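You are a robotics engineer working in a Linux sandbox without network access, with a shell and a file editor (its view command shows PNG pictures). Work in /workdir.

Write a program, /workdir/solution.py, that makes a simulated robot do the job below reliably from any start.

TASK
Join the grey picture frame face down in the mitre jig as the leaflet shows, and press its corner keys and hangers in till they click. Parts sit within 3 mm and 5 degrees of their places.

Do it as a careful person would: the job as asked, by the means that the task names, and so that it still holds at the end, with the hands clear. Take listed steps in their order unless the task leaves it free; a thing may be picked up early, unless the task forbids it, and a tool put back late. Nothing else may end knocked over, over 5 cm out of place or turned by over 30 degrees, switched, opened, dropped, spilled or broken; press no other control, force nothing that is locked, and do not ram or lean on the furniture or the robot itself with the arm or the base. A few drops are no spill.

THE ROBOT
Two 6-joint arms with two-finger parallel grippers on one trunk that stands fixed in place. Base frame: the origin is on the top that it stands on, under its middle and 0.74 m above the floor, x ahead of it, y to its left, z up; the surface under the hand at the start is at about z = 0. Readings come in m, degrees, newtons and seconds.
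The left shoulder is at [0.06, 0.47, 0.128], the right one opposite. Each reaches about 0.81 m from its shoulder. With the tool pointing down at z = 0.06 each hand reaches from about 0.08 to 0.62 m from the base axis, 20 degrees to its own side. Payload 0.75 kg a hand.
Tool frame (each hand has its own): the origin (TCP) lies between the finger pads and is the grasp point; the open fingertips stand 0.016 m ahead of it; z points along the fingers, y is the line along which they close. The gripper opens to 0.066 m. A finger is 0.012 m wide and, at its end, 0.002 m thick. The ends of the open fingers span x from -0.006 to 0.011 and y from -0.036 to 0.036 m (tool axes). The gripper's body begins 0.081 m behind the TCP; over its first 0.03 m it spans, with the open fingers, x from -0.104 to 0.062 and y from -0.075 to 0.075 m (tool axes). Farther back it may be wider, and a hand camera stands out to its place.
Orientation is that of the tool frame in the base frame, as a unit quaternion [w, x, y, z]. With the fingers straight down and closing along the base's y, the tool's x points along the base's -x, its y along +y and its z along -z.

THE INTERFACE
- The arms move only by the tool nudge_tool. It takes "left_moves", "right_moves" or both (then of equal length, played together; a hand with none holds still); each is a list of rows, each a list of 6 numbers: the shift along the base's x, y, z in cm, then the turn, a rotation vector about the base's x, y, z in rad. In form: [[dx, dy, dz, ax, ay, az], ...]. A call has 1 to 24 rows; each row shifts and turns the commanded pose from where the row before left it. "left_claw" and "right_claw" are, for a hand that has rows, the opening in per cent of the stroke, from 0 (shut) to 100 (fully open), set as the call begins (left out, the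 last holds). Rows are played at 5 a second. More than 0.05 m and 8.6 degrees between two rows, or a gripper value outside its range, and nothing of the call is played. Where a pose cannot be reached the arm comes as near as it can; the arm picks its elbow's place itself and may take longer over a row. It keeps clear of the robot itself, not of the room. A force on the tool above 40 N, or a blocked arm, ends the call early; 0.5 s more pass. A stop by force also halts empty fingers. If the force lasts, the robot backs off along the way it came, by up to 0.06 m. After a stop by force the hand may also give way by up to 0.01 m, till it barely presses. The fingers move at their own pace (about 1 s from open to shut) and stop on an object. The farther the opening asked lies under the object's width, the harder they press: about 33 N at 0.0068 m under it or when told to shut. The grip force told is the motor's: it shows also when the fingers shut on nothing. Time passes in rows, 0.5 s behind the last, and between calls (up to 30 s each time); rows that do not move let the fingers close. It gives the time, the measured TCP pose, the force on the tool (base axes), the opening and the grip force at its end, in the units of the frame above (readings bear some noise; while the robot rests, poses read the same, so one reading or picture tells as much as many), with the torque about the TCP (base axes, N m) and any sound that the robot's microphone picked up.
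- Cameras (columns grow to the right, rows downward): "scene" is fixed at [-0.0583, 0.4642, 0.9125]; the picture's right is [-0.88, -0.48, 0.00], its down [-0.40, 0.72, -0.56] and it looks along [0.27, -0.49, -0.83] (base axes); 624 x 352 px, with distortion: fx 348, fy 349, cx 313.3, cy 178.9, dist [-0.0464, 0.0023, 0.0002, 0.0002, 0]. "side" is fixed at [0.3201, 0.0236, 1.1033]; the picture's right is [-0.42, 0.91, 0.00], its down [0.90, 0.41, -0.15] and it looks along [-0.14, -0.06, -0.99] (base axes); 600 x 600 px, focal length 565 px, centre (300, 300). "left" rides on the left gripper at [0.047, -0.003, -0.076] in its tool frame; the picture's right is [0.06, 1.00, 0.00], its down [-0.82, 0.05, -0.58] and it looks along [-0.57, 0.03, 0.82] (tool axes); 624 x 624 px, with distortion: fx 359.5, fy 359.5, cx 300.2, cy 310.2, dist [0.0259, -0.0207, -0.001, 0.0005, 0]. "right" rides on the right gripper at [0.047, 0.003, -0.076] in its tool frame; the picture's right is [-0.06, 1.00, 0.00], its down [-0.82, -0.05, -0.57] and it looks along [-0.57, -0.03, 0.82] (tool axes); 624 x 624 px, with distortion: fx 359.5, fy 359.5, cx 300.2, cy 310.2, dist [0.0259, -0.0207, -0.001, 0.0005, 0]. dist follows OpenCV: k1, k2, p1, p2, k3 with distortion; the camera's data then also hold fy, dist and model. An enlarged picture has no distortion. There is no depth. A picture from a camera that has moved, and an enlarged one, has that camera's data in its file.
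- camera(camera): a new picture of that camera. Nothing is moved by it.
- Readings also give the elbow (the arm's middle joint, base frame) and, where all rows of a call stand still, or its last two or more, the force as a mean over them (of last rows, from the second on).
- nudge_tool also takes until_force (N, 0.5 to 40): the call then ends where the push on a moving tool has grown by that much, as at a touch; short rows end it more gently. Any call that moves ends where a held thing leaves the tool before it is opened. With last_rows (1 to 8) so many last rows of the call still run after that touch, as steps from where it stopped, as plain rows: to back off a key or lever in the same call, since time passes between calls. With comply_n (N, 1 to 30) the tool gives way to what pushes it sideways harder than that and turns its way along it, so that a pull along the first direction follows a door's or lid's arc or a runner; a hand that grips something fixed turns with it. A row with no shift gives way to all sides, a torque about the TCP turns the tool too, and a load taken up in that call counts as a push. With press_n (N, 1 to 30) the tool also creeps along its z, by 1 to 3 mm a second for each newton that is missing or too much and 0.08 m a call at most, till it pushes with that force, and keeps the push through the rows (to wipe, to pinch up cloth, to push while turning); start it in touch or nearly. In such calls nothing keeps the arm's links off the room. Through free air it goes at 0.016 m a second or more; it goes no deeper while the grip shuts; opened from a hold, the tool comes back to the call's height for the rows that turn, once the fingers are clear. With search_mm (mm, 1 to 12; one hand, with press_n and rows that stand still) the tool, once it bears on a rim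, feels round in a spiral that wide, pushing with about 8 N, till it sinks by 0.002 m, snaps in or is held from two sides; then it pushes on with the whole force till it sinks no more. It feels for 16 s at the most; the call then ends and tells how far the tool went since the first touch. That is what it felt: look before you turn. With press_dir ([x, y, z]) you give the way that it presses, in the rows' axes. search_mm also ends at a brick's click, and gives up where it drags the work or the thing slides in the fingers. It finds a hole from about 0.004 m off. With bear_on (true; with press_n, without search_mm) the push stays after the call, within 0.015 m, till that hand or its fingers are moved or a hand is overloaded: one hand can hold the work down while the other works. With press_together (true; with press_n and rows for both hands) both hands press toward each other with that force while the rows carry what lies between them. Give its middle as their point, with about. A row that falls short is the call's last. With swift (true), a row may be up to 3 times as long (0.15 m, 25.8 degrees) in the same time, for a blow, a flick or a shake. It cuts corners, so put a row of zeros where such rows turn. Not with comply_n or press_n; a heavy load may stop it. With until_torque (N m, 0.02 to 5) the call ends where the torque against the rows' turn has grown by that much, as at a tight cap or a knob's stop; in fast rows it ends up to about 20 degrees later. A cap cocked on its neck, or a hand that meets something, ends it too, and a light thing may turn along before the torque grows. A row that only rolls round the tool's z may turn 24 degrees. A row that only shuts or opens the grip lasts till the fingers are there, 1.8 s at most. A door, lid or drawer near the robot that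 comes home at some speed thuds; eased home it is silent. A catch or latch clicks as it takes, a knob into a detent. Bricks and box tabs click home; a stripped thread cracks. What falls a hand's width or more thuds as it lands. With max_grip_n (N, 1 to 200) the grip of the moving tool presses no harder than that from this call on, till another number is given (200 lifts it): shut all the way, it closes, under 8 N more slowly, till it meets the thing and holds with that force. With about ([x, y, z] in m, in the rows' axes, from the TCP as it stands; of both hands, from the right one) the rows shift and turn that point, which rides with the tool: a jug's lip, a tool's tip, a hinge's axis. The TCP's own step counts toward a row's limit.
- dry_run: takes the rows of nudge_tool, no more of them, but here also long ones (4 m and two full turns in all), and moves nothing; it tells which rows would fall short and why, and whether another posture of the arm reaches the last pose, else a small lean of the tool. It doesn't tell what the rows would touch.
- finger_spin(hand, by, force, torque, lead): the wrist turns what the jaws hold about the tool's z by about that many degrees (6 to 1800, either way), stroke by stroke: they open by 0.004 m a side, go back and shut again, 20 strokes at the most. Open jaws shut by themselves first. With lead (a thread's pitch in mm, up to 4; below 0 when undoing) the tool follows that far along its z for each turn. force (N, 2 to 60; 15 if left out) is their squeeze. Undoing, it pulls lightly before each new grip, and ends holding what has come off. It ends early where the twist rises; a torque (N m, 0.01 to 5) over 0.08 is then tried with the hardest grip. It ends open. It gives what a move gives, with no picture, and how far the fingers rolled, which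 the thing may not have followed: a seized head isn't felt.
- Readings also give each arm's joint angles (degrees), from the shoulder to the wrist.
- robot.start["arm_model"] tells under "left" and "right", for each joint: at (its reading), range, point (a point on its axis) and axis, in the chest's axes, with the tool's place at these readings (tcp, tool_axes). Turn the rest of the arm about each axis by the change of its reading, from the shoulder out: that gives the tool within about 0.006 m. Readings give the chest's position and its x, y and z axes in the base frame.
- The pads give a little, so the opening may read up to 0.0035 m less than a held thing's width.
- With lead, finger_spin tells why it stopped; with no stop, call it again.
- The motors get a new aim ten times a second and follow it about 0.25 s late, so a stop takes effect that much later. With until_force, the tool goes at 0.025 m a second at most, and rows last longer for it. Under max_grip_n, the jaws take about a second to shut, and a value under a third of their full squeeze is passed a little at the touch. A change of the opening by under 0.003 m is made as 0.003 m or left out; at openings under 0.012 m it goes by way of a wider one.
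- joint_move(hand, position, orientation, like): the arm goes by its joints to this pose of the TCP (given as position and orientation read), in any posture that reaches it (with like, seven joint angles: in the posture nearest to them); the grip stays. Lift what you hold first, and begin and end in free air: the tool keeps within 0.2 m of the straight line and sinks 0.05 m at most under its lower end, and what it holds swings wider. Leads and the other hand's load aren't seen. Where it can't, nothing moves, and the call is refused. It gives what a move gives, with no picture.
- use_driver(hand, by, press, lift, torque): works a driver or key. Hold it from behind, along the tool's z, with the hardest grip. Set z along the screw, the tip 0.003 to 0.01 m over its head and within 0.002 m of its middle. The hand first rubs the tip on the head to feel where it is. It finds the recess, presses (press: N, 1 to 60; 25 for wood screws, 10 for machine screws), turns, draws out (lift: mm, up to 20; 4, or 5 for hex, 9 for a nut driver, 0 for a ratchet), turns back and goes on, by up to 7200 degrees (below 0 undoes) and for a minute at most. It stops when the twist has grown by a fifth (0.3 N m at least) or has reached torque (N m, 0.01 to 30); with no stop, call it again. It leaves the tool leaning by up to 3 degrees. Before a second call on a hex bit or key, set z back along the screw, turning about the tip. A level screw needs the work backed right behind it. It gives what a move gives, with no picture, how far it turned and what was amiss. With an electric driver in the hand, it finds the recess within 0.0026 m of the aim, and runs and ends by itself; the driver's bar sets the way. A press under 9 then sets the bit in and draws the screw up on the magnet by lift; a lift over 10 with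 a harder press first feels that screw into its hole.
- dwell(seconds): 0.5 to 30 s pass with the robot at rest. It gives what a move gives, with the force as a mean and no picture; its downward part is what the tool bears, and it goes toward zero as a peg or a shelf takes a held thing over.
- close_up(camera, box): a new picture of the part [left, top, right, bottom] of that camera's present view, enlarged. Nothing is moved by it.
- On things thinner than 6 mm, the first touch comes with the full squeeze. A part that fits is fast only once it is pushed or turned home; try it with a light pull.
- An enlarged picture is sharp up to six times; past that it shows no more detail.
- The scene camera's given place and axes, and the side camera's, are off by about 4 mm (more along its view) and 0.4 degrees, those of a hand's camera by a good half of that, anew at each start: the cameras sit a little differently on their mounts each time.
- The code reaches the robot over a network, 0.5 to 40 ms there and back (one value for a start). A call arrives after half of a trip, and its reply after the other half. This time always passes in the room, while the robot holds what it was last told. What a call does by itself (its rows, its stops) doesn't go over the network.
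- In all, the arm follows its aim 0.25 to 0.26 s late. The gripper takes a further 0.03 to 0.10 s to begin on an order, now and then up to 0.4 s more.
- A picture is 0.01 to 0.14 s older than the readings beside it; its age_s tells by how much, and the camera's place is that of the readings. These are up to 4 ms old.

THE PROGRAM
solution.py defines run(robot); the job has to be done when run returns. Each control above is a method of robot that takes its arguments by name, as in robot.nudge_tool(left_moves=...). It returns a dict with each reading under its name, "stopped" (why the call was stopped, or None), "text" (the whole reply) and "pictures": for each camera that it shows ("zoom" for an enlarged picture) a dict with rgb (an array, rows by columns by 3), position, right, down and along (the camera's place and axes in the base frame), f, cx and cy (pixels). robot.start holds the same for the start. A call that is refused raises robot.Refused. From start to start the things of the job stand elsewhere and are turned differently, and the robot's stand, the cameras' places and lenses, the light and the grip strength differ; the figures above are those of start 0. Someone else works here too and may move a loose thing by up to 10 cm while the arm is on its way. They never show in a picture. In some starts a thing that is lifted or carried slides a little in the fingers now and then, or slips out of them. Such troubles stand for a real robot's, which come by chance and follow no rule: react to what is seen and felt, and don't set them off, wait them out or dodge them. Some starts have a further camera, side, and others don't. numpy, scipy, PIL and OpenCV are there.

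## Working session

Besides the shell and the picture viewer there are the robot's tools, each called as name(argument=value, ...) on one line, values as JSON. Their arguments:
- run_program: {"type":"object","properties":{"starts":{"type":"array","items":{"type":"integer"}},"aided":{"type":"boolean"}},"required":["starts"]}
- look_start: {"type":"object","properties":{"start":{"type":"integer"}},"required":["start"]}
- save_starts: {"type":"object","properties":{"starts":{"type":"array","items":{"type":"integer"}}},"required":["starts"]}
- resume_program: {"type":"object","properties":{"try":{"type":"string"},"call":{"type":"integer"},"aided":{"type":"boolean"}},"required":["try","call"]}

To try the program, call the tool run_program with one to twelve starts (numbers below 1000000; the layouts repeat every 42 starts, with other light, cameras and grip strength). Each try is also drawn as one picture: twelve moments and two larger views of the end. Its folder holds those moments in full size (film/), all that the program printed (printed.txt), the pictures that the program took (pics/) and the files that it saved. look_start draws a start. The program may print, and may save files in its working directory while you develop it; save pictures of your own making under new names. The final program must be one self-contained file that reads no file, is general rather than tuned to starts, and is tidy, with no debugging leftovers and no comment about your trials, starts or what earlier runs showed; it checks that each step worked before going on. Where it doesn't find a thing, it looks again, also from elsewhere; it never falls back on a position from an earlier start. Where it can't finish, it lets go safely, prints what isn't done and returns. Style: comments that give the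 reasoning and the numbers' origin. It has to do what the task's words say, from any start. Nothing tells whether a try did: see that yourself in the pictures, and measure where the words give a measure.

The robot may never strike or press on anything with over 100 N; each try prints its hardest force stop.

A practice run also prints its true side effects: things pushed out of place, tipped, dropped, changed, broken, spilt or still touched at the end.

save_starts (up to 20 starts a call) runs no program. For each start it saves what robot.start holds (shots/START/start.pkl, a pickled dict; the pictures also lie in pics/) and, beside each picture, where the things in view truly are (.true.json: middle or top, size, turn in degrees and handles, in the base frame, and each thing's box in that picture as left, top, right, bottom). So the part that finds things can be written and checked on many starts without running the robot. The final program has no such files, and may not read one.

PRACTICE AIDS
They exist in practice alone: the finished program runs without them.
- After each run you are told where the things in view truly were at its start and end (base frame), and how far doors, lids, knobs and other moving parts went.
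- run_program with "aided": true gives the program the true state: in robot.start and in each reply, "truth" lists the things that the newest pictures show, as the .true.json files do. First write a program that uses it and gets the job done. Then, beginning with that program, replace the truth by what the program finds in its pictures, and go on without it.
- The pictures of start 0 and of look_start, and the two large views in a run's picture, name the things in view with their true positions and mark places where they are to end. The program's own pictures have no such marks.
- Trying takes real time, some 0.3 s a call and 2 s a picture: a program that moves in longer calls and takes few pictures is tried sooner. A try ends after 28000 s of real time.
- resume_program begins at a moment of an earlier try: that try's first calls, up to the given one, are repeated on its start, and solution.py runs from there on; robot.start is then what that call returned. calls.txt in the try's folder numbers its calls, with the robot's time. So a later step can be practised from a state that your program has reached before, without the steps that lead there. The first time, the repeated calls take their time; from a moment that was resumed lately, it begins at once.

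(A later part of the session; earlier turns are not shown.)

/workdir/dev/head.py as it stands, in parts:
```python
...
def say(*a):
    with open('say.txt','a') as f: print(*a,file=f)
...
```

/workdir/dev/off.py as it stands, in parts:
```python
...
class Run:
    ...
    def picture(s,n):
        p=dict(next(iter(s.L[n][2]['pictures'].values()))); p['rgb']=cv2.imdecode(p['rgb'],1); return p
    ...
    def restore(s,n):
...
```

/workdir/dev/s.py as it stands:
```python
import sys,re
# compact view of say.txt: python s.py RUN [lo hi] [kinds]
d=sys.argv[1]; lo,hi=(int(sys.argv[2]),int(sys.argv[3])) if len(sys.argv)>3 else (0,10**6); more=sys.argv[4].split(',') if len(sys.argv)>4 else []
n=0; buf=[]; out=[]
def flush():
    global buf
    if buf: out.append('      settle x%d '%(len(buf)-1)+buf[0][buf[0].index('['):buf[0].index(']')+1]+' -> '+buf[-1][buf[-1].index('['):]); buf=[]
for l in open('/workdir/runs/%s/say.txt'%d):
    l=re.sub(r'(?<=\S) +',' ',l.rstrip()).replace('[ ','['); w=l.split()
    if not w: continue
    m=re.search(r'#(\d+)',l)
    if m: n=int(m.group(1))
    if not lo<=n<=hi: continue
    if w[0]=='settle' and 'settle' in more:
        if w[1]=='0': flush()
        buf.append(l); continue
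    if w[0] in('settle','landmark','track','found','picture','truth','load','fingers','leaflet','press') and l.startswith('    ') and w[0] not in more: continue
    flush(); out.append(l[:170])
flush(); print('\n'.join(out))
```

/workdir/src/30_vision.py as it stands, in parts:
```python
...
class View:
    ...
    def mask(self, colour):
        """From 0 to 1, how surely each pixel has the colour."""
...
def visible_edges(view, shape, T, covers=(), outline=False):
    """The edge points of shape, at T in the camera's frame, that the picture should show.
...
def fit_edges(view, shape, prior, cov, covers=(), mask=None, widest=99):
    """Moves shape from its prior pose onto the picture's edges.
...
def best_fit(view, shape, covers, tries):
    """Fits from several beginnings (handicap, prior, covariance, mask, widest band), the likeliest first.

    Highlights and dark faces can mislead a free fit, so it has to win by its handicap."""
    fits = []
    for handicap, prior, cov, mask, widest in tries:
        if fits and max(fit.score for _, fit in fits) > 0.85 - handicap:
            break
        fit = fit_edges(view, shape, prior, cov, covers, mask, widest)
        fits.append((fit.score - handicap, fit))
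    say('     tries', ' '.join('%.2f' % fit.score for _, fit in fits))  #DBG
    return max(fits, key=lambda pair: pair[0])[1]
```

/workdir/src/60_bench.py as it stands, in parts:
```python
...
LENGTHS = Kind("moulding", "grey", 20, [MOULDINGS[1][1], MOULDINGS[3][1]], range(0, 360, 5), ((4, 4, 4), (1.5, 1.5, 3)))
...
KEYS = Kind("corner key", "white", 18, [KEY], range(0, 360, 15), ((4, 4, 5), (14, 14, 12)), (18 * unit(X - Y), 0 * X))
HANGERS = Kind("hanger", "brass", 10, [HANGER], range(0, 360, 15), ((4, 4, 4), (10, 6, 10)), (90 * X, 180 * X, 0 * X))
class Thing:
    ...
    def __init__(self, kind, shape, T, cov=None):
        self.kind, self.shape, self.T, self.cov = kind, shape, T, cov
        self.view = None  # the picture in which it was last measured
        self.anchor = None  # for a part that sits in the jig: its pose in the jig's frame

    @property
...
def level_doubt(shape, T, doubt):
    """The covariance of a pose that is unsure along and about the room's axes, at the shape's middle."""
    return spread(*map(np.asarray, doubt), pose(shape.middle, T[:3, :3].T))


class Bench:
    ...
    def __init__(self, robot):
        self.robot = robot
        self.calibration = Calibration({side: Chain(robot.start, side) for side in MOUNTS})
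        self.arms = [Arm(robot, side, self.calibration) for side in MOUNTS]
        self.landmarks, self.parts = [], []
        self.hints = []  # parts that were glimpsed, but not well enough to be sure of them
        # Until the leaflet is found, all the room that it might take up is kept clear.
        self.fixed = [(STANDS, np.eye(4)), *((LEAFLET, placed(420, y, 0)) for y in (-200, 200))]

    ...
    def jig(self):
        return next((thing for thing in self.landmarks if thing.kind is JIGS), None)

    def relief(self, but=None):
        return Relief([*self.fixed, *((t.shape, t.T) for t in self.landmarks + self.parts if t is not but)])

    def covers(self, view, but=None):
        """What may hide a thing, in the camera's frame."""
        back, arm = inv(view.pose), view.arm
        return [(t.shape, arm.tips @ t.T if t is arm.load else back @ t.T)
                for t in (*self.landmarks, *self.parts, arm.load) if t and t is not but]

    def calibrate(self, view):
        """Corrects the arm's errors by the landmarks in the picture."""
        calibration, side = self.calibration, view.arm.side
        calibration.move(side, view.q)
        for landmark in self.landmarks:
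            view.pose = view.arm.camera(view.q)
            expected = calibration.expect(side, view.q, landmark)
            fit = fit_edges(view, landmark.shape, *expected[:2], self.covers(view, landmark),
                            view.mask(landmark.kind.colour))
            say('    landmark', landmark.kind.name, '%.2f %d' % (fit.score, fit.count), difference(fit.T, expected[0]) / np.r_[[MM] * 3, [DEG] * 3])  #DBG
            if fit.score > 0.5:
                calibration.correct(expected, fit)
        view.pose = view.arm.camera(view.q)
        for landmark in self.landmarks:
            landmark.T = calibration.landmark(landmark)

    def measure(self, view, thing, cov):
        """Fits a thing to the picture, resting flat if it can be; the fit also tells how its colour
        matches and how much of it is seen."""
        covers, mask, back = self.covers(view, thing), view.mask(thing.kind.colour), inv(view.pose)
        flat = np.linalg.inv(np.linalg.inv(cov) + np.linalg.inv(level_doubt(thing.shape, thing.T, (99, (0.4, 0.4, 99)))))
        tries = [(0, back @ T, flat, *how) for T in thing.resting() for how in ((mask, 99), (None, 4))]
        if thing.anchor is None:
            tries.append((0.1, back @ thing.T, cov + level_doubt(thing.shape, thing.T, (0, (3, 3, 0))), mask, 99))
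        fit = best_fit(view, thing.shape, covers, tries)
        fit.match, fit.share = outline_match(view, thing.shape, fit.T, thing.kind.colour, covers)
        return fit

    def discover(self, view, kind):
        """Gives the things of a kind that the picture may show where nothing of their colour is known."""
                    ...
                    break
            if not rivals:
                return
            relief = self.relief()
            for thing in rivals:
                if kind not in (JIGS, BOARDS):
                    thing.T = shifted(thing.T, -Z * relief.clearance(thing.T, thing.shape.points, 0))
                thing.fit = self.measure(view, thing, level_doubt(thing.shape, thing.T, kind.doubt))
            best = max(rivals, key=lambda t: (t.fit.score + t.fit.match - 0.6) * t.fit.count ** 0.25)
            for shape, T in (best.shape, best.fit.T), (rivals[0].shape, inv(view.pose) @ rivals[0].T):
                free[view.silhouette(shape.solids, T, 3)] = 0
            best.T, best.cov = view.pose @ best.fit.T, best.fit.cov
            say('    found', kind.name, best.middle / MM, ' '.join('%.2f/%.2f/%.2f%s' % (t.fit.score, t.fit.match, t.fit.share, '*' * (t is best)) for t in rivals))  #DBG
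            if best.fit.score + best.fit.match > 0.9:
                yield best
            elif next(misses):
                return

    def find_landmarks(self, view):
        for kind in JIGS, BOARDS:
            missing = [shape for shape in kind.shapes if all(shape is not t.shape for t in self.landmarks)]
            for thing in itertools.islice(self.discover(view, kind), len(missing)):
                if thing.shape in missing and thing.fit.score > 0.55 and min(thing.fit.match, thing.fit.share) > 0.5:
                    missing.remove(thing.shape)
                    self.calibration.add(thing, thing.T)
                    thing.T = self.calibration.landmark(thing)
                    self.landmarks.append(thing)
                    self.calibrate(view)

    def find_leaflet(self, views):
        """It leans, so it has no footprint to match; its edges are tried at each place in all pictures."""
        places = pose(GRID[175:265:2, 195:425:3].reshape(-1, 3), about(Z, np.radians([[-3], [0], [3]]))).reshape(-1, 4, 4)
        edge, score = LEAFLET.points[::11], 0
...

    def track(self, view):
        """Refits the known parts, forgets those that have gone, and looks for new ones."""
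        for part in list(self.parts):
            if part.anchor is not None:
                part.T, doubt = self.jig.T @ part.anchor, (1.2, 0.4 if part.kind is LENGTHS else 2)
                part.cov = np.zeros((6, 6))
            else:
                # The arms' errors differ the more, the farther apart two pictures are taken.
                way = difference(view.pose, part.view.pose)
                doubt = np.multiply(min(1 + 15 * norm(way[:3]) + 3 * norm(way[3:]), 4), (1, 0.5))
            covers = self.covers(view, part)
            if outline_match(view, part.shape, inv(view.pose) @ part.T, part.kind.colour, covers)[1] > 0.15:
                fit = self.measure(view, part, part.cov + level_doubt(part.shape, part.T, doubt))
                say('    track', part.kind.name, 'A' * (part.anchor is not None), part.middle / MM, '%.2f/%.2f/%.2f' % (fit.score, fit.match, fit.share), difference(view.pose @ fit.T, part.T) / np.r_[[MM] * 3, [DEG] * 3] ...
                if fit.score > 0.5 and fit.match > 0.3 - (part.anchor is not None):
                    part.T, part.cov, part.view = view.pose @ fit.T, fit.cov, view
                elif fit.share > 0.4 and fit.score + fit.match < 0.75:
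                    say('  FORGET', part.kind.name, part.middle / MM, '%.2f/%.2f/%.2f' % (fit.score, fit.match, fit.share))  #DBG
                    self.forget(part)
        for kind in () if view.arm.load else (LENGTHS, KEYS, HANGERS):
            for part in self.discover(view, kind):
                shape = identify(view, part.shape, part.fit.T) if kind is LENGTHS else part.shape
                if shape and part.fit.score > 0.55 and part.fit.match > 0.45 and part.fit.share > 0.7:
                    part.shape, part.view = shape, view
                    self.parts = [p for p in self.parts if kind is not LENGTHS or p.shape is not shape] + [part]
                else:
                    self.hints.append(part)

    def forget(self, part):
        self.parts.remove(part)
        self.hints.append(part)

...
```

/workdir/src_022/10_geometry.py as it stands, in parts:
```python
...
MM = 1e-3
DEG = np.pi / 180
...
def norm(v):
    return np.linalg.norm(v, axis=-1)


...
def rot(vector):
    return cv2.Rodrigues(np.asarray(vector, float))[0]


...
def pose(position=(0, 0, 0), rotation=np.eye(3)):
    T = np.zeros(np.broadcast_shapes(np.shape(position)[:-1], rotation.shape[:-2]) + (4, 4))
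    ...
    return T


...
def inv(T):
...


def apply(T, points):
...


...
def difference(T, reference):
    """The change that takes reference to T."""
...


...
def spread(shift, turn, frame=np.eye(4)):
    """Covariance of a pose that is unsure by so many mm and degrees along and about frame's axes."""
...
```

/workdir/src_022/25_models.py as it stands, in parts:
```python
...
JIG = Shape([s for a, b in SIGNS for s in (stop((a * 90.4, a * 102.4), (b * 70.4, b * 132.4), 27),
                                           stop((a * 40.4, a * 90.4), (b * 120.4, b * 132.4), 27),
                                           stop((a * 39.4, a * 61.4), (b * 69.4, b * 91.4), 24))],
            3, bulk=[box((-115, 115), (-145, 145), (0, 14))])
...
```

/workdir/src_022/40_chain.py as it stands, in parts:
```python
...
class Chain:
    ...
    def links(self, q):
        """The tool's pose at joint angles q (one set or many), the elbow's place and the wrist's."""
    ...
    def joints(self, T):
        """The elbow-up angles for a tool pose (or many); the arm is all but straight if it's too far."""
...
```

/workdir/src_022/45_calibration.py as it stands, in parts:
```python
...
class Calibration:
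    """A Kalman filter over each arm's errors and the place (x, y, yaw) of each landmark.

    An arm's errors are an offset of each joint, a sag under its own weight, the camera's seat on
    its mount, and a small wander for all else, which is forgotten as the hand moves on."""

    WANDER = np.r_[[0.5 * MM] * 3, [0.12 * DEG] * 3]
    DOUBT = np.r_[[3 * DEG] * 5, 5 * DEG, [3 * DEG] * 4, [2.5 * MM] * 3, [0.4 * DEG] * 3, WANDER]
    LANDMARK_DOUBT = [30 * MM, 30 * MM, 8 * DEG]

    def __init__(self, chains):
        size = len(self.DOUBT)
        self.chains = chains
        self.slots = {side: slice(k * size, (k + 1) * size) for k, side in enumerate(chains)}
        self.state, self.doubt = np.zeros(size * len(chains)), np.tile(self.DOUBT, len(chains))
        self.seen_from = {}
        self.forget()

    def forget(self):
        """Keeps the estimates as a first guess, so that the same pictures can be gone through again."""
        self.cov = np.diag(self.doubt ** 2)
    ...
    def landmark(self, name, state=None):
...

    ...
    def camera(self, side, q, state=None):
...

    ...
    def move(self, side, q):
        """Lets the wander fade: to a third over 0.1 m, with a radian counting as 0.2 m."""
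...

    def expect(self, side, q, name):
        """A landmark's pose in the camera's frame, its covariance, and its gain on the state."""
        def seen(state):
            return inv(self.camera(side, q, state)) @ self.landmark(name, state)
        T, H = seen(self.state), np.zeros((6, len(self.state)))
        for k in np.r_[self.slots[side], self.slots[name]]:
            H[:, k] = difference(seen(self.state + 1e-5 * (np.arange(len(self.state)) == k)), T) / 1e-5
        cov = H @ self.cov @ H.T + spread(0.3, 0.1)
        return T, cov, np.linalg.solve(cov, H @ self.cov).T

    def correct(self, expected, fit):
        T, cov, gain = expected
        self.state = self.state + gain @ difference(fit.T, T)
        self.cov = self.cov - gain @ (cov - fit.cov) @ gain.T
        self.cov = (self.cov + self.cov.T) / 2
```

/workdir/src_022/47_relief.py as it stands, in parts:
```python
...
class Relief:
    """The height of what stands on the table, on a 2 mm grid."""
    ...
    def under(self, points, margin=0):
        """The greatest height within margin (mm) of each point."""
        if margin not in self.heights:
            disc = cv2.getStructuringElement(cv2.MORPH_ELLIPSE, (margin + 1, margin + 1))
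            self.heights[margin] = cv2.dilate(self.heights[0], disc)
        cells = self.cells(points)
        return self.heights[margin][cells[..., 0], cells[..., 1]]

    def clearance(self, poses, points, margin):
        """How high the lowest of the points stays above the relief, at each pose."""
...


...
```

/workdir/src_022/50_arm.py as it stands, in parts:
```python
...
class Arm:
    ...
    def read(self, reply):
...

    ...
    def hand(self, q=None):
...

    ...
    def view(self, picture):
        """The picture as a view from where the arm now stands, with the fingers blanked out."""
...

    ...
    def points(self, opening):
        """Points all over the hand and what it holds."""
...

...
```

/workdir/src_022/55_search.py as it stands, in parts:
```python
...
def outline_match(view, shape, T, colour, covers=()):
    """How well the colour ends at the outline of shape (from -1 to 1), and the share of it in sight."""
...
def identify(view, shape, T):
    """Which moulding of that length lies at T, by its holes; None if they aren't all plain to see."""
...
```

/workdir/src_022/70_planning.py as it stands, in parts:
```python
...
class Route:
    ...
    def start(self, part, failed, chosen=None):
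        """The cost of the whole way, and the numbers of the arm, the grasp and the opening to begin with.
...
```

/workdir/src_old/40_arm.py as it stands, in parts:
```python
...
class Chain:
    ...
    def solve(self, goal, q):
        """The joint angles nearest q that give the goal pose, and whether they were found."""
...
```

View /workdir/dev/m.png

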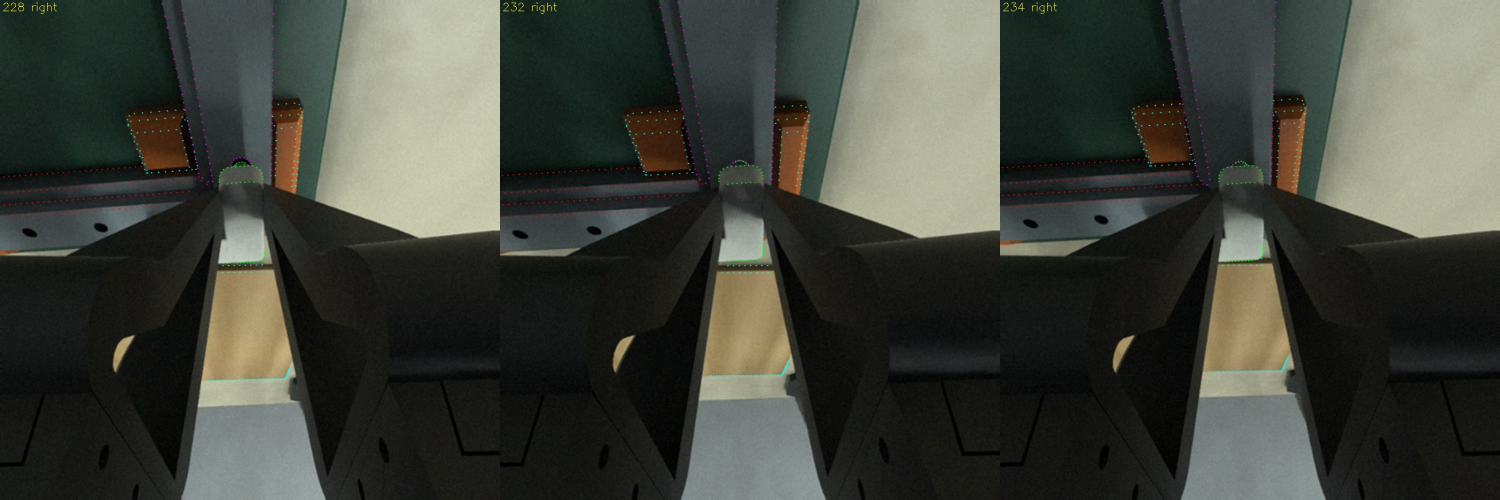

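```bash
cd /workdir/dev; cat > t_jig3.py <<'E'
from off import *
import sys
r=Run(sys.argv[1]); out=[]
for n in sorted(r.snaps):
    b,arm=r.restore(n); v=arm.view(r.picture(n))
    if not b.jig: continue
    b.calibration.move(arm.side,v.q); j=b.jig
    T,cov,_=b.calibration.expect(arm.side,v.q,j); cv=b.covers(v,j); m=v.mask('orange')
    f0=fit_edges(v,JIG,T,cov,cv,m)
    if f0.count<20: continue
    fs=[fit_edges(v,JIG,T,cov+spread(s,0,np.eye(4)),cv,m) for s in (2,4)]
    tip=apply(inv(T),arm.tips[:3,3]); sd=np.sqrt(np.diag(cov)[:3])/MM
    d=lambda f:(apply(inv(f.T),arm.tips[:3,3])-tip)/MM
    out.append([f0.score]+[f.score for f in fs])
    if max(f.score for f in fs)>f0.score+0.05 or len(sys.argv)>2: print(n,arm.side,'sd',sd,f0.count,' '.join('%.2f %s'%(f.score,d(f)) for f in [f0]+fs))
out=np.array(out); print(len(out),np.percentile(out*100,[10,25,50,75],axis=0).T)
E
python t_jig3.py 022_start0 | cut -c1-150
```

```text
228 right sd [0.5 0.5 0.5] 96 0.58 [ 0.1 -0.8 -0.4] 0.80 [0.1 1.6 0.1] 0.79 [0.1 1.6 0.1]
254 right sd [0.4 0.4 0.4] 96 0.60 [-0.3 -0.2 -0.3] 0.78 [-0.4  2.2 -0.3] 0.78 [-0.4  2.2 -0.2]
308 right sd [1.1 0.7 1.1] 71 0.57 [-1.6  0.7  1.4] 0.89 [-1.2 -2.3 -1.4] 0.90 [-1.1 -3.4 -1.0]
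411 right sd [0.5 0.5 0.5] 98 0.63 [-0.3 -0.2  0.1] 0.81 [-0.3  2.1  0.3] 0.80 [-0.3  2.1  0.3]
418 right sd [0.5 0.5 0.5] 100 0.58 [-0.1 -0.8  0.0] 0.80 [-0.2  1.7  0.0] 0.79 [-0.2  1.7  0.1]
700 left sd [1.5 0.9 1.5] 213 0.49 [ 0.3 -0.2  0.9] 0.73 [-3.2 -0.6 -2.1] 0.73 [-3.3 -0.9 -2.2]
140 [[60.3 69.1 77.1 81.7]
 [57.7 64.9 76.1 81.2]
 [58.3 64.8 75.4 80.7]]
```

```bash
cd /workdir; python - <<'E'
import re
def sub(f,a,b,cnt=1):
    s=open('src/'+f).read(); assert s.count(a)>=1,(f,a); assert cnt==0 or s.count(a)==cnt,(f,a,s.count(a)); open('src/'+f,'w').write(s.replace(a,b))
def between(f,a,b,new):
    s=open('src/'+f).read(); i=s.index(a); j=s.index(b,i) if b else len(s); open('src/'+f,'w').write(s[:i]+new+s[j:])

# ---- calibration with surprises
sub('45_calibration.py','''    LANDMARK_DOUBT = [30 * MM, 30 * MM, 8 * DEG]
''','''    LANDMARK_DOUBT = [30 * MM, 30 * MM, 8 * DEG]
    # What is tried where a landmark fits badly: a handicap, and by how many mm the arm may be further
    # off than thought and the landmark may have been pushed.
    SURPRISES = (0, 0, 0), (0.1, 2, 1.5), (0.25, 2, 15)
''')
between('45_calibration.py','    def expect(self',None,'''    def expect(self, side, q, name):
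        """For each surprise: its handicap, the landmark's pose in the camera's frame and its covariance,
        its gain on the state, and the state's covariance."""
        def seen(state):
            return inv(self.camera(side, q, state)) @ self.landmark(name, state)
        T, H = seen(self.state), np.zeros((6, len(self.state)))
        for k in np.r_[self.slots[side], self.slots[name]]:
            H[:, k] = difference(seen(self.state + 1e-5 * (np.arange(len(self.state)) == k)), T) / 1e-5
        for handicap, wander, push in self.SURPRISES:
            extra = np.zeros(len(self.state))
            extra[self.slots[side]][-6:-3] = wander * MM
            extra[self.slots[name]] = push * MM, push * MM, 0.3 * push * DEG
            doubt = self.cov + np.diag(extra ** 2)
            cov = H @ doubt @ H.T + spread(0.3, 0.1)
            yield handicap, T, cov, np.linalg.solve(cov, H @ doubt).T, doubt

    def correct(self, expected, fit):
        _, T, cov, gain, doubt = expected
        self.state = self.state + gain @ difference(fit.T, T)
        self.cov = doubt - gain @ (cov - fit.cov) @ gain.T
        self.cov = (self.cov + self.cov.T) / 2
''')
sub('30_vision.py','''        fit = fit_edges(view, shape, prior, cov, covers, mask, widest)
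        fits.append''','''        fit = fit_edges(view, shape, prior, cov, covers, mask, widest)
        fit.attempt = len(fits)
        fits.append''')
between('60_bench.py','            expected = calibration.expect(','        view.pose = view.arm.camera(view.q)\n        for landmark in self.landmarks:\n            landmark.T','''            ways, covers = list(calibration.expect(side, view.q, landmark)), self.covers(view, landmark)
            # A few edge points would fit anywhere, so they can't bear out a surprise.
            count = len(visible_edges(view, landmark.shape, ways[0][1], covers)[0])
            fit = best_fit(view, landmark.shape, covers,
                           [(*way[:3], view.mask(landmark.kind.colour), 99) for way in ways[:1 + count // 55]])
            say('    landmark', landmark.kind.name, '%.2f %d' % (fit.score, fit.count), fit.attempt, difference(fit.T, ways[0][1]) / np.r_[[MM] * 3, [DEG] * 3])  #DBG
            if fit.score > 0.5:
                calibration.correct(ways[fit.attempt], fit)
''')

# ---- relief: negative margins
sub('47_relief.py','''        """The greatest height within margin (mm) of each point."""
        if margin not in self.heights:
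            disc = cv2.getStructuringElement(cv2.MORPH_ELLIPSE, (margin + 1, margin + 1))
            self.heights[margin] = cv2.dilate(self.heights[0], disc)''','''        """The greatest height within margin (mm) of each point; with a negative margin, the least."""
        if margin not in self.heights:
            disc = cv2.getStructuringElement(cv2.MORPH_ELLIPSE, (abs(margin) + 1,) * 2)
            self.heights[margin] = (cv2.dilate if margin > 0 else cv2.erode)(self.heights[0], disc)''')

# ---- things and tracking
sub('60_bench.py','''        self.anchor = None  # for a part that sits in the jig: its pose in the jig's frame
''','''        self.fit = None  # and how well it fitted there
        self.anchor = None  # for a part that sits in the jig: its pose in the jig's frame
        self.home = False  # whether it has clicked in
        # Its edge points but for the pins, which may be down in holes.
        self.body = shape.points[(shape.points[:, 2] >= 0) | (kind is LENGTHS)]
''')
sub('60_bench.py','''        fit.match, fit.share = outline_match(view, thing.shape, fit.T, thing.kind.colour, covers)
''','''        fit.match, fit.share = outline_match(view, thing.shape, fit.T, thing.kind.colour, covers)
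        fit.quality = fit.score + fit.match
''')
sub('60_bench.py','(t.fit.score + t.fit.match - 0.6)','(t.fit.quality - 0.6)')
sub('60_bench.py','best.fit.score + best.fit.match > 0.9','best.fit.quality > 0.9')
sub('60_bench.py','''    def measure(self, view, thing, cov):''','''    def measure(self, view, thing, cov, handicap=0.1):''')
sub('60_bench.py','tries.append((0.1, back','tries.append((handicap, back')
between('60_bench.py','    def track(self, view):','    def forget(self','''    def rests(self, part, T, ground):
        """Whether a part at T would neither be sunk in the ground nor float, give or take 4 mm."""
        return ground.clearance(T, part.body, -4) > -4 * MM and (
            ground.clearance(T, part.shape.points, 4) < 4 * MM
            or self.relief(but=part).clearance(T, part.shape.points, 4) < 4 * MM)

    def follow(self, view, part, ground):
        """Refits a known part, or forgets it if it has plainly gone."""
        seated = part.anchor is not None
        if seated:
            part.T, doubt = self.jig.T @ part.anchor, (1.2, 0.4 if part.kind is LENGTHS else 2)
            part.cov = np.zeros((6, 6))
        else:
            # The arms' errors differ the more, the farther apart two pictures are taken.
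            way = difference(view.pose, part.view.pose)
            doubt = np.multiply(min(1 + 15 * norm(way[:3]) + 3 * norm(way[3:]), 4), (1, 0.5))
        place = inv(view.pose) @ part.T
        if part.home or outline_match(view, part.shape, place, part.kind.colour, self.covers(view, part))[1] < 0.15:
            return
        fit = self.measure(view, part, part.cov + level_doubt(part.shape, part.T, doubt))
        T, near = view.pose @ fit.T, norm(apply(place, part.shape.middle)) < 0.25
        possible = seated or self.rests(part, T, ground)
        say('    track', part.kind.name, 'A' * seated, part.middle / MM, '%.2f/%.2f/%.2f' % (fit.score, fit.match, fit.share), difference(T, part.T) / np.r_[[MM] * 3, [DEG] * 3], '' if possible else 'IMPOSSIBLE')  #DBG
        if fit.score > 0.5 and (seated or fit.match > 0.3) and possible:
            part.T, part.cov, part.view, part.fit = T, fit.cov, view, fit
        elif (near and fit.share > 0.5 and fit.score < 0.28 and fit.match < 0.2 if seated else
              fit.share > 0.4 and (fit.quality < 0.75 or near and not possible)):
            say('  FORGET', part.kind.name, part.middle / MM, '%.2f/%.2f/%.2f' % (fit.score, fit.match, fit.share), possible)  #DBG
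            self.forget(part)

    def track(self, view):
        """Follows the known parts and looks for new ones. A fitting that fits poorly may have fallen
        over, so it is searched for anew."""
        ground = Relief([(t.shape, t.T) for t in self.landmarks + [p for p in self.parts if p.anchor is not None]])
        for part in list(self.parts):
            self.follow(view, part, ground)
        for kind in () if view.arm.load else (LENGTHS, KEYS, HANGERS):
            poor = [p for p in self.parts if p.kind is kind is not LENGTHS and p.view is view and p.anchor is None
                    and p.fit.quality < 1.3 and p.fit.share > 0.6]
            self.parts = [part for part in self.parts if part not in poor]
            for part in self.discover(view, kind):
                shape = identify(view, part.shape, part.fit.T) if kind is LENGTHS else part.shape
                sure = (shape and part.fit.score > 0.55 and part.fit.match > 0.45 and part.fit.share > 0.7
                        and self.rests(part, part.T, ground))
                old = next((p for p in poor if norm(p.middle - part.middle) < p.shape.radius), None)
                if old:
                    if sure and part.fit.quality > old.fit.quality + 0.1:
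                        say('  REFOUND', kind.name, difference(part.T, old.T) / np.r_[[MM] * 3, [DEG] * 3], '%.2f %.2f' % (old.fit.quality, part.fit.quality))  #DBG
                        old.T, old.cov, old.fit = part.T, part.cov, part.fit
                elif sure:
                    part.shape, part.view = shape, view
                    self.parts = [p for p in self.parts if kind is not LENGTHS or p.shape is not shape] + [part]
                else:
                    self.hints.append(part)
            self.parts += poor

''')
sub('60_bench.py','''        self.calibrate(view)
        self.track(view)
        debug''','''        self.calibrate(view)
        self.find_landmarks(view)
        self.track(view)
        self.looks += 1
        debug''')
sub('60_bench.py','''        self.hints = []  # parts''','''        self.looks = 0
        self.hints = []  # parts''')
E
python dev/s.py 022_start1 680 2000 picture,truth | tail -30 | cut -c1-200; cat runs/022_start1/printed.txt | tail -12 | cut -c1-220
```

```text
Trying again: there is no place for the hanger as it is held
Trying again: there is no place for the hanger as it is held
  File "solution.py", line 828, in travel
    self.drive(self.joints(np.array([*over, *down])), opening, 0.8)
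    ~~~~~~~~~~^^^^^^^^^^^^^^^^^^^^^^^^^^^^^^^^^^^^^^^^^^^^^^^^^^^^^
  File "solution.py", line 743, in drive
    self.play(aims, opening)
    ~~~~~~~~~^^^^^^^^^^^^^^^
  File "solution.py", line 732, in play
    raise Trouble(f"the {self.side} arm was stopped: {reply['stopped']}")
<run_path>.Trouble: the right arm was stopped: stopped in row 15 (right hand): the force on the tool passed its limit at 40 N (the readings are from after the stop); the commanded pose is now the measured one
```

```bash
cd /workdir/dev; python s.py 022_start1 0 2000 | tail -22 | cut -c1-200 | head -12; python - <<'E'
from off import *
r=Run('022_start1'); 
for n in range(len(r.L)-3,len(r.L)):
    name,kw,d=r.L[n]; print(n,name,len(kw.get('right_moves',[])),d.get('right_position'),d.get('right_joint angles'),d.get('right_contact_force'),d.get('stopped'))
n=max(r.snaps); b,arm=r.restore(n); print(n,arm.side,arm.hand()*100, arm.q/DEG)
import os; print(os.listdir('../runs/022_start1'))
print(open('../runs/022_start1/calls.txt').read()[-1500:])
E
```

```text
== stage #453 t=667 wall 764 ['far hanger', 'left hanger']
TROUBLE there is no place for the hanger as it is held
      #454 {} stopped in row 15 (right hand): the force on the tool passed its limit at 40 N (the readings are from after the stop); the commanded pose is now the measure
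Traceback (most recent call last):
  File "solution.py", line 1605, in run
    try: Job(Recorder(robot)).work()
         ~~~~~~~~~~~~~~~~~~~~~~~~~^^
  File "solution.py", line 1554, in work
    self.park(arm)
    ~~~~~~~~~^^^^^
  File "solution.py", line 1258, in park
    arm.travel(pose((0.27, 0.5 * np.sign(arm.chain.shoulder[1]), 0.2), DOWN), self.bench.relief())
452 nudge_tool 6 [0.3055, 0.1355, 0.102] [78.8, 72.0, 0.0, 1.3, -38.1, 88.4, -163.6] [-0.2, -1.9, -0.9] None
453 camera 0 None None None None
454 nudge_tool 24 [0.4718, -0.0731, 0.148] [60.5, 70.6, 0.0, 3.3, -60.9, 110.8, -117.8] [-5.0, -8.4, -3.1] stopped in row 15 (right hand): the force on the tool passed its limit at 40 N (the readings are from after the stop); the commanded pose is now the measured one
453 right [[ 39.1  63.7  66.4  31.4]
 [ 76.1 -62.9  15.5  14.7]
 [ 51.7  44.5 -73.1   9.5]
 [  0.0   0.0   0.0 100.0]] [  78.8   62.4   20.6  -38.6   80.9 -157.5]
['film', 'say.txt', 'calls.txt', 'solution.py', 'snap.pkl', 'v', 'printed.txt', 'pics', 'log.pkl', 'film.png']
589.3 s nudge_tool
388 590.5 s nudge_tool
389 591.6 s nudge_tool
390 592.7 s nudge_tool
391 593.8 s nudge_tool
392 595.0 s nudge_tool
393 596.1 s nudge_tool
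394 597.2 s nudge_tool
395 597.3 s camera
396 598.7 s nudge_tool
397 598.7 s camera
398 600.1 s nudge_tool
399 601.3 s nudge_tool
400 602.4 s nudge_tool
401 603.5 s nudge_tool
402 604.7 s nudge_tool
403 605.8 s nudge_tool
404 606.9 s nudge_tool
405 608.1 s nudge_tool
406 608.1 s camera
407 609.5 s nudge_tool
408 610.7 s nudge_tool
409 611.8 s nudge_tool
410 612.9 s nudge_tool
411 614.1 s nudge_tool
412 615.2 s nudge_tool
413 616.3 s nudge_tool
414 617.5 s nudge_tool
415 618.6 s nudge_tool
416 619.7 s nudge_tool
417 619.8 s camera
418 621.2 s nudge_tool
419 621.2 s camera
420 623.0 s nudge_tool
421 625.4 s nudge_tool
422 626.2 s nudge_tool
423 626.2 s camera
424 629.8 s nudge_tool
425 631.7 s nudge_tool
426 631.7 s camera
427 634.0 s nudge_tool
428 635.9 s nudge_tool
429 637.9 s nudge_tool
430 639.0 s nudge_tool
431 639.0 s camera
432 641.2 s nudge_tool
433 641.3 s camera
434 643.3 s nudge_tool
435 645.2 s nudge_tool
436 645.3 s camera
437 647.5 s nudge_tool
438 649.5 s nudge_tool
439 651.4 s nudge_tool
440 652.5 s nudge_tool
441 652.6 s camera
442 654.8 s nudge_tool
443 654.9 s camera
444 656.9 s nudge_tool
445 658.7 s nudge_tool
446 658.7 s camera
447 660.8 s nudge_tool
448 662.5 s nudge_tool
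449 664.2 s nudge_tool
450 665.3 s nudge_tool
451 665.4 s camera
452 667.4 s nudge_tool
453 667.4 s camera
454 675.8 s nudge_tool
```

```bash
cd /workdir/dev; python - <<'E'
from off import *
r=Run('022_start1'); n=453; b,arm=r.restore(n)
print('leaflet',b.fixed[1][1][:3,3]/MM,[ (t['name'],t['centre']) for t in r.start['truth'] if 'leaf' in t['name']])
rows=np.array(r.L[454][1]['right_moves']); 
d=r.L[452][2]; w,*ax=d['right_orientation']; T=pose(d['right_position'],Rotation.from_quat([*ax,w]).as_matrix()); rel=b.relief()
for k,row in enumerate(rows):
    T=pose(T[:3,3]+row[:3]/100,rot(row[3:])@T[:3,:3]); q=arm.chain.joints(T); H=arm.hand(q); _,el,wr=arm.chain.links(q)
    if k%2==0: print(k+1,H[:3,3]/MM,H[:3,2],'q',q/DEG,'clear %.0f'%(rel.clearance(H,arm.points(arm.opening),20)/MM),'wrist',wr/MM)
E
ls ../runs/022_start1/film
```

```text
leaflet [466.0  22.0   0.0] [('joining leaflet', [0.563, 0.024, 0.133])]
1 [328.2 132.0 113.2] [ 0.7  0.1 -0.7] q [  78.1   61.2   20.4  -41.2   83.6 -152.5] clear 67 wrist [181.3 105.8 264.3]
3 [362.8  99.3 139.5] [ 0.7  0.0 -0.7] q [  74.8   60.6   16.6  -42.1   89.5 -146.0] clear 84 wrist [213.2  92.8 289.9]
5 [400.3  60.3 154.4] [ 0.7 -0.1 -0.7] q [  69.7   55.9   21.3  -39.2   91.1 -138.4] clear 100 wrist [259.4  68.7 313.3]
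7 [432.3  17.5 168.4] [ 0.6 -0.1 -0.8] q [  64.5   50.9   26.7  -36.2   92.2 -130.6] clear 141 wrist [302.1  38.8 335.4]
9 [458.2 -28.4 181.4] [ 0.6 -0.2 -0.8] q [  59.4   45.8   32.3  -33.0   93.2 -122.7] clear 130 wrist [340.4   3.5 356.1]
11 [477.8 -76.4 193.1] [ 0.5 -0.2 -0.8] q [  54.1   40.7   38.1  -29.9   93.9 -114.8] clear 112 wrist [373.5 -36.3 375.0]
13 [ 490.8 -125.5  203.6] [ 0.4 -0.2 -0.9] q [  48.8   35.6   44.0  -26.6   94.4 -106.8] clear 103 wrist [400.8 -80.0 392.0]
15 [ 497.4 -174.7  212.7] [ 0.4 -0.2 -0.9] q [ 43.5  30.4  49.9 -23.4  94.7 -99.0] clear 101 wrist [ 421.8 -126.4  406.9]
17 [ 497.5 -223.2  220.3] [ 0.3 -0.2 -0.9] q [ 38.1  25.2  56.0 -20.1  94.8 -91.1] clear 142 wrist [ 436.2 -174.6  419.7]
19 [ 491.6 -269.9  226.3] [ 0.2 -0.2 -0.9] q [ 32.7  20.1  62.1 -16.9  94.7 -83.4] clear 202 wrist [ 443.7 -223.5  430.2]
21 [ 480.0 -314.1  230.8] [ 0.2 -0.2 -1.0] q [ 27.2  14.9  68.3 -13.7  94.4 -75.7] clear 207 wrist [ 444.5 -272.0  438.3]
23 [ 463.3 -354.9  233.5] [ 0.1 -0.2 -1.0] q [ 21.7   9.7  74.5 -10.5  94.1 -68.1] clear 210 wrist [ 438.8 -319.1  444.0]
00_0s.png
01_30s.png
02_71s.png
03_95s.png
04_124s.png
05_157s.png
06_207s.png
07_267s.png
08_337s.png
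09_423s.png
10_554s.png
11_676s.png
```

View /workdir/runs/022_start1/film/11_676s.png

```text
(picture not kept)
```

```bash
cd /workdir/dev; python - <<'E'
from off import *
r=Run('022_start1'); print(r.L[454][2]['text'][-1500:]); print([(t['name'],t['centre']) for t in r.start['truth']])
E
```

```text
time_s: 675.8
left_position: [0.2698, 0.5037, 0.2218]
left_orientation: [0.001, -0.003, 1.0, 0.018]
left_contact_force: [0.0, 0.5, -0.7]
left_ft_torque: [0.05, 0.0, -0.04]
left_opening: 0.034
left_finger_force: 0.0
left_joint angles: [-7.2, -28.1, 0.0, 118.0, -2.1, 89.8, -6.9]
left_elbow: [-0.0282, 0.4588, 0.4209]
right_position: [0.4718, -0.0731, 0.148]
right_orientation: [0.261, 0.859, -0.173, 0.405]
right_contact_force: [-5.0, -8.4, -3.1]
right_ft_torque: [-0.13, 0.02, -0.37]
right_opening: 0.0413
right_finger_force: 27.5
right_joint angles: [60.5, 70.6, 0.0, 3.3, -60.9, 110.8, -117.8]
right_elbow: [0.209, -0.207, 0.172]
right joints allow a turn about the tool's z of: [290.0, -50.0]
chest position: [0.0, 0.0001, 0.128]
chest axes: [[1.0, 0.0, 0.0], [0.0, 1.0, 0.0], [0.0, 0.0, 1.0]]
stops so far: 1, the hardest at 40 N
stopped in row 15 (right hand): the force on the tool passed its limit at 40 N (the readings are from after the stop); the commanded pose is now the measured one
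[('plain long moulding', [0.315, 0.367, 0.016]), ('plain short moulding', [0.361, 0.503, 0.016]), ('drilled long moulding', [0.309, 0.427, 0.016]), ('drilled short moulding', [0.321, 0.307, 0.016]), ('corner key', [0.27, -0.334, 0.009]), ('corner key', [0.181, -0.123, 0.012]), ('corner key', [0.255, -0.227, 0.017]), ('corner key', [0.36, -0.331, 0.009]), ('bridge hanger', [0.349, -0.21, 0.011]), ('bridge hanger', [0.427, -0.314, 0.007]), ('fittings board', [0.31, -0.21, 0.009]), ('mitre jig', [0.29, 0.07, 0.014]), ('moulding board', [0.312, 0.397, 0.003]), ('joining leaflet', [0.563, 0.024, 0.133]), ('lantern plinth', [0.564, -0.382, 0.012])]
```

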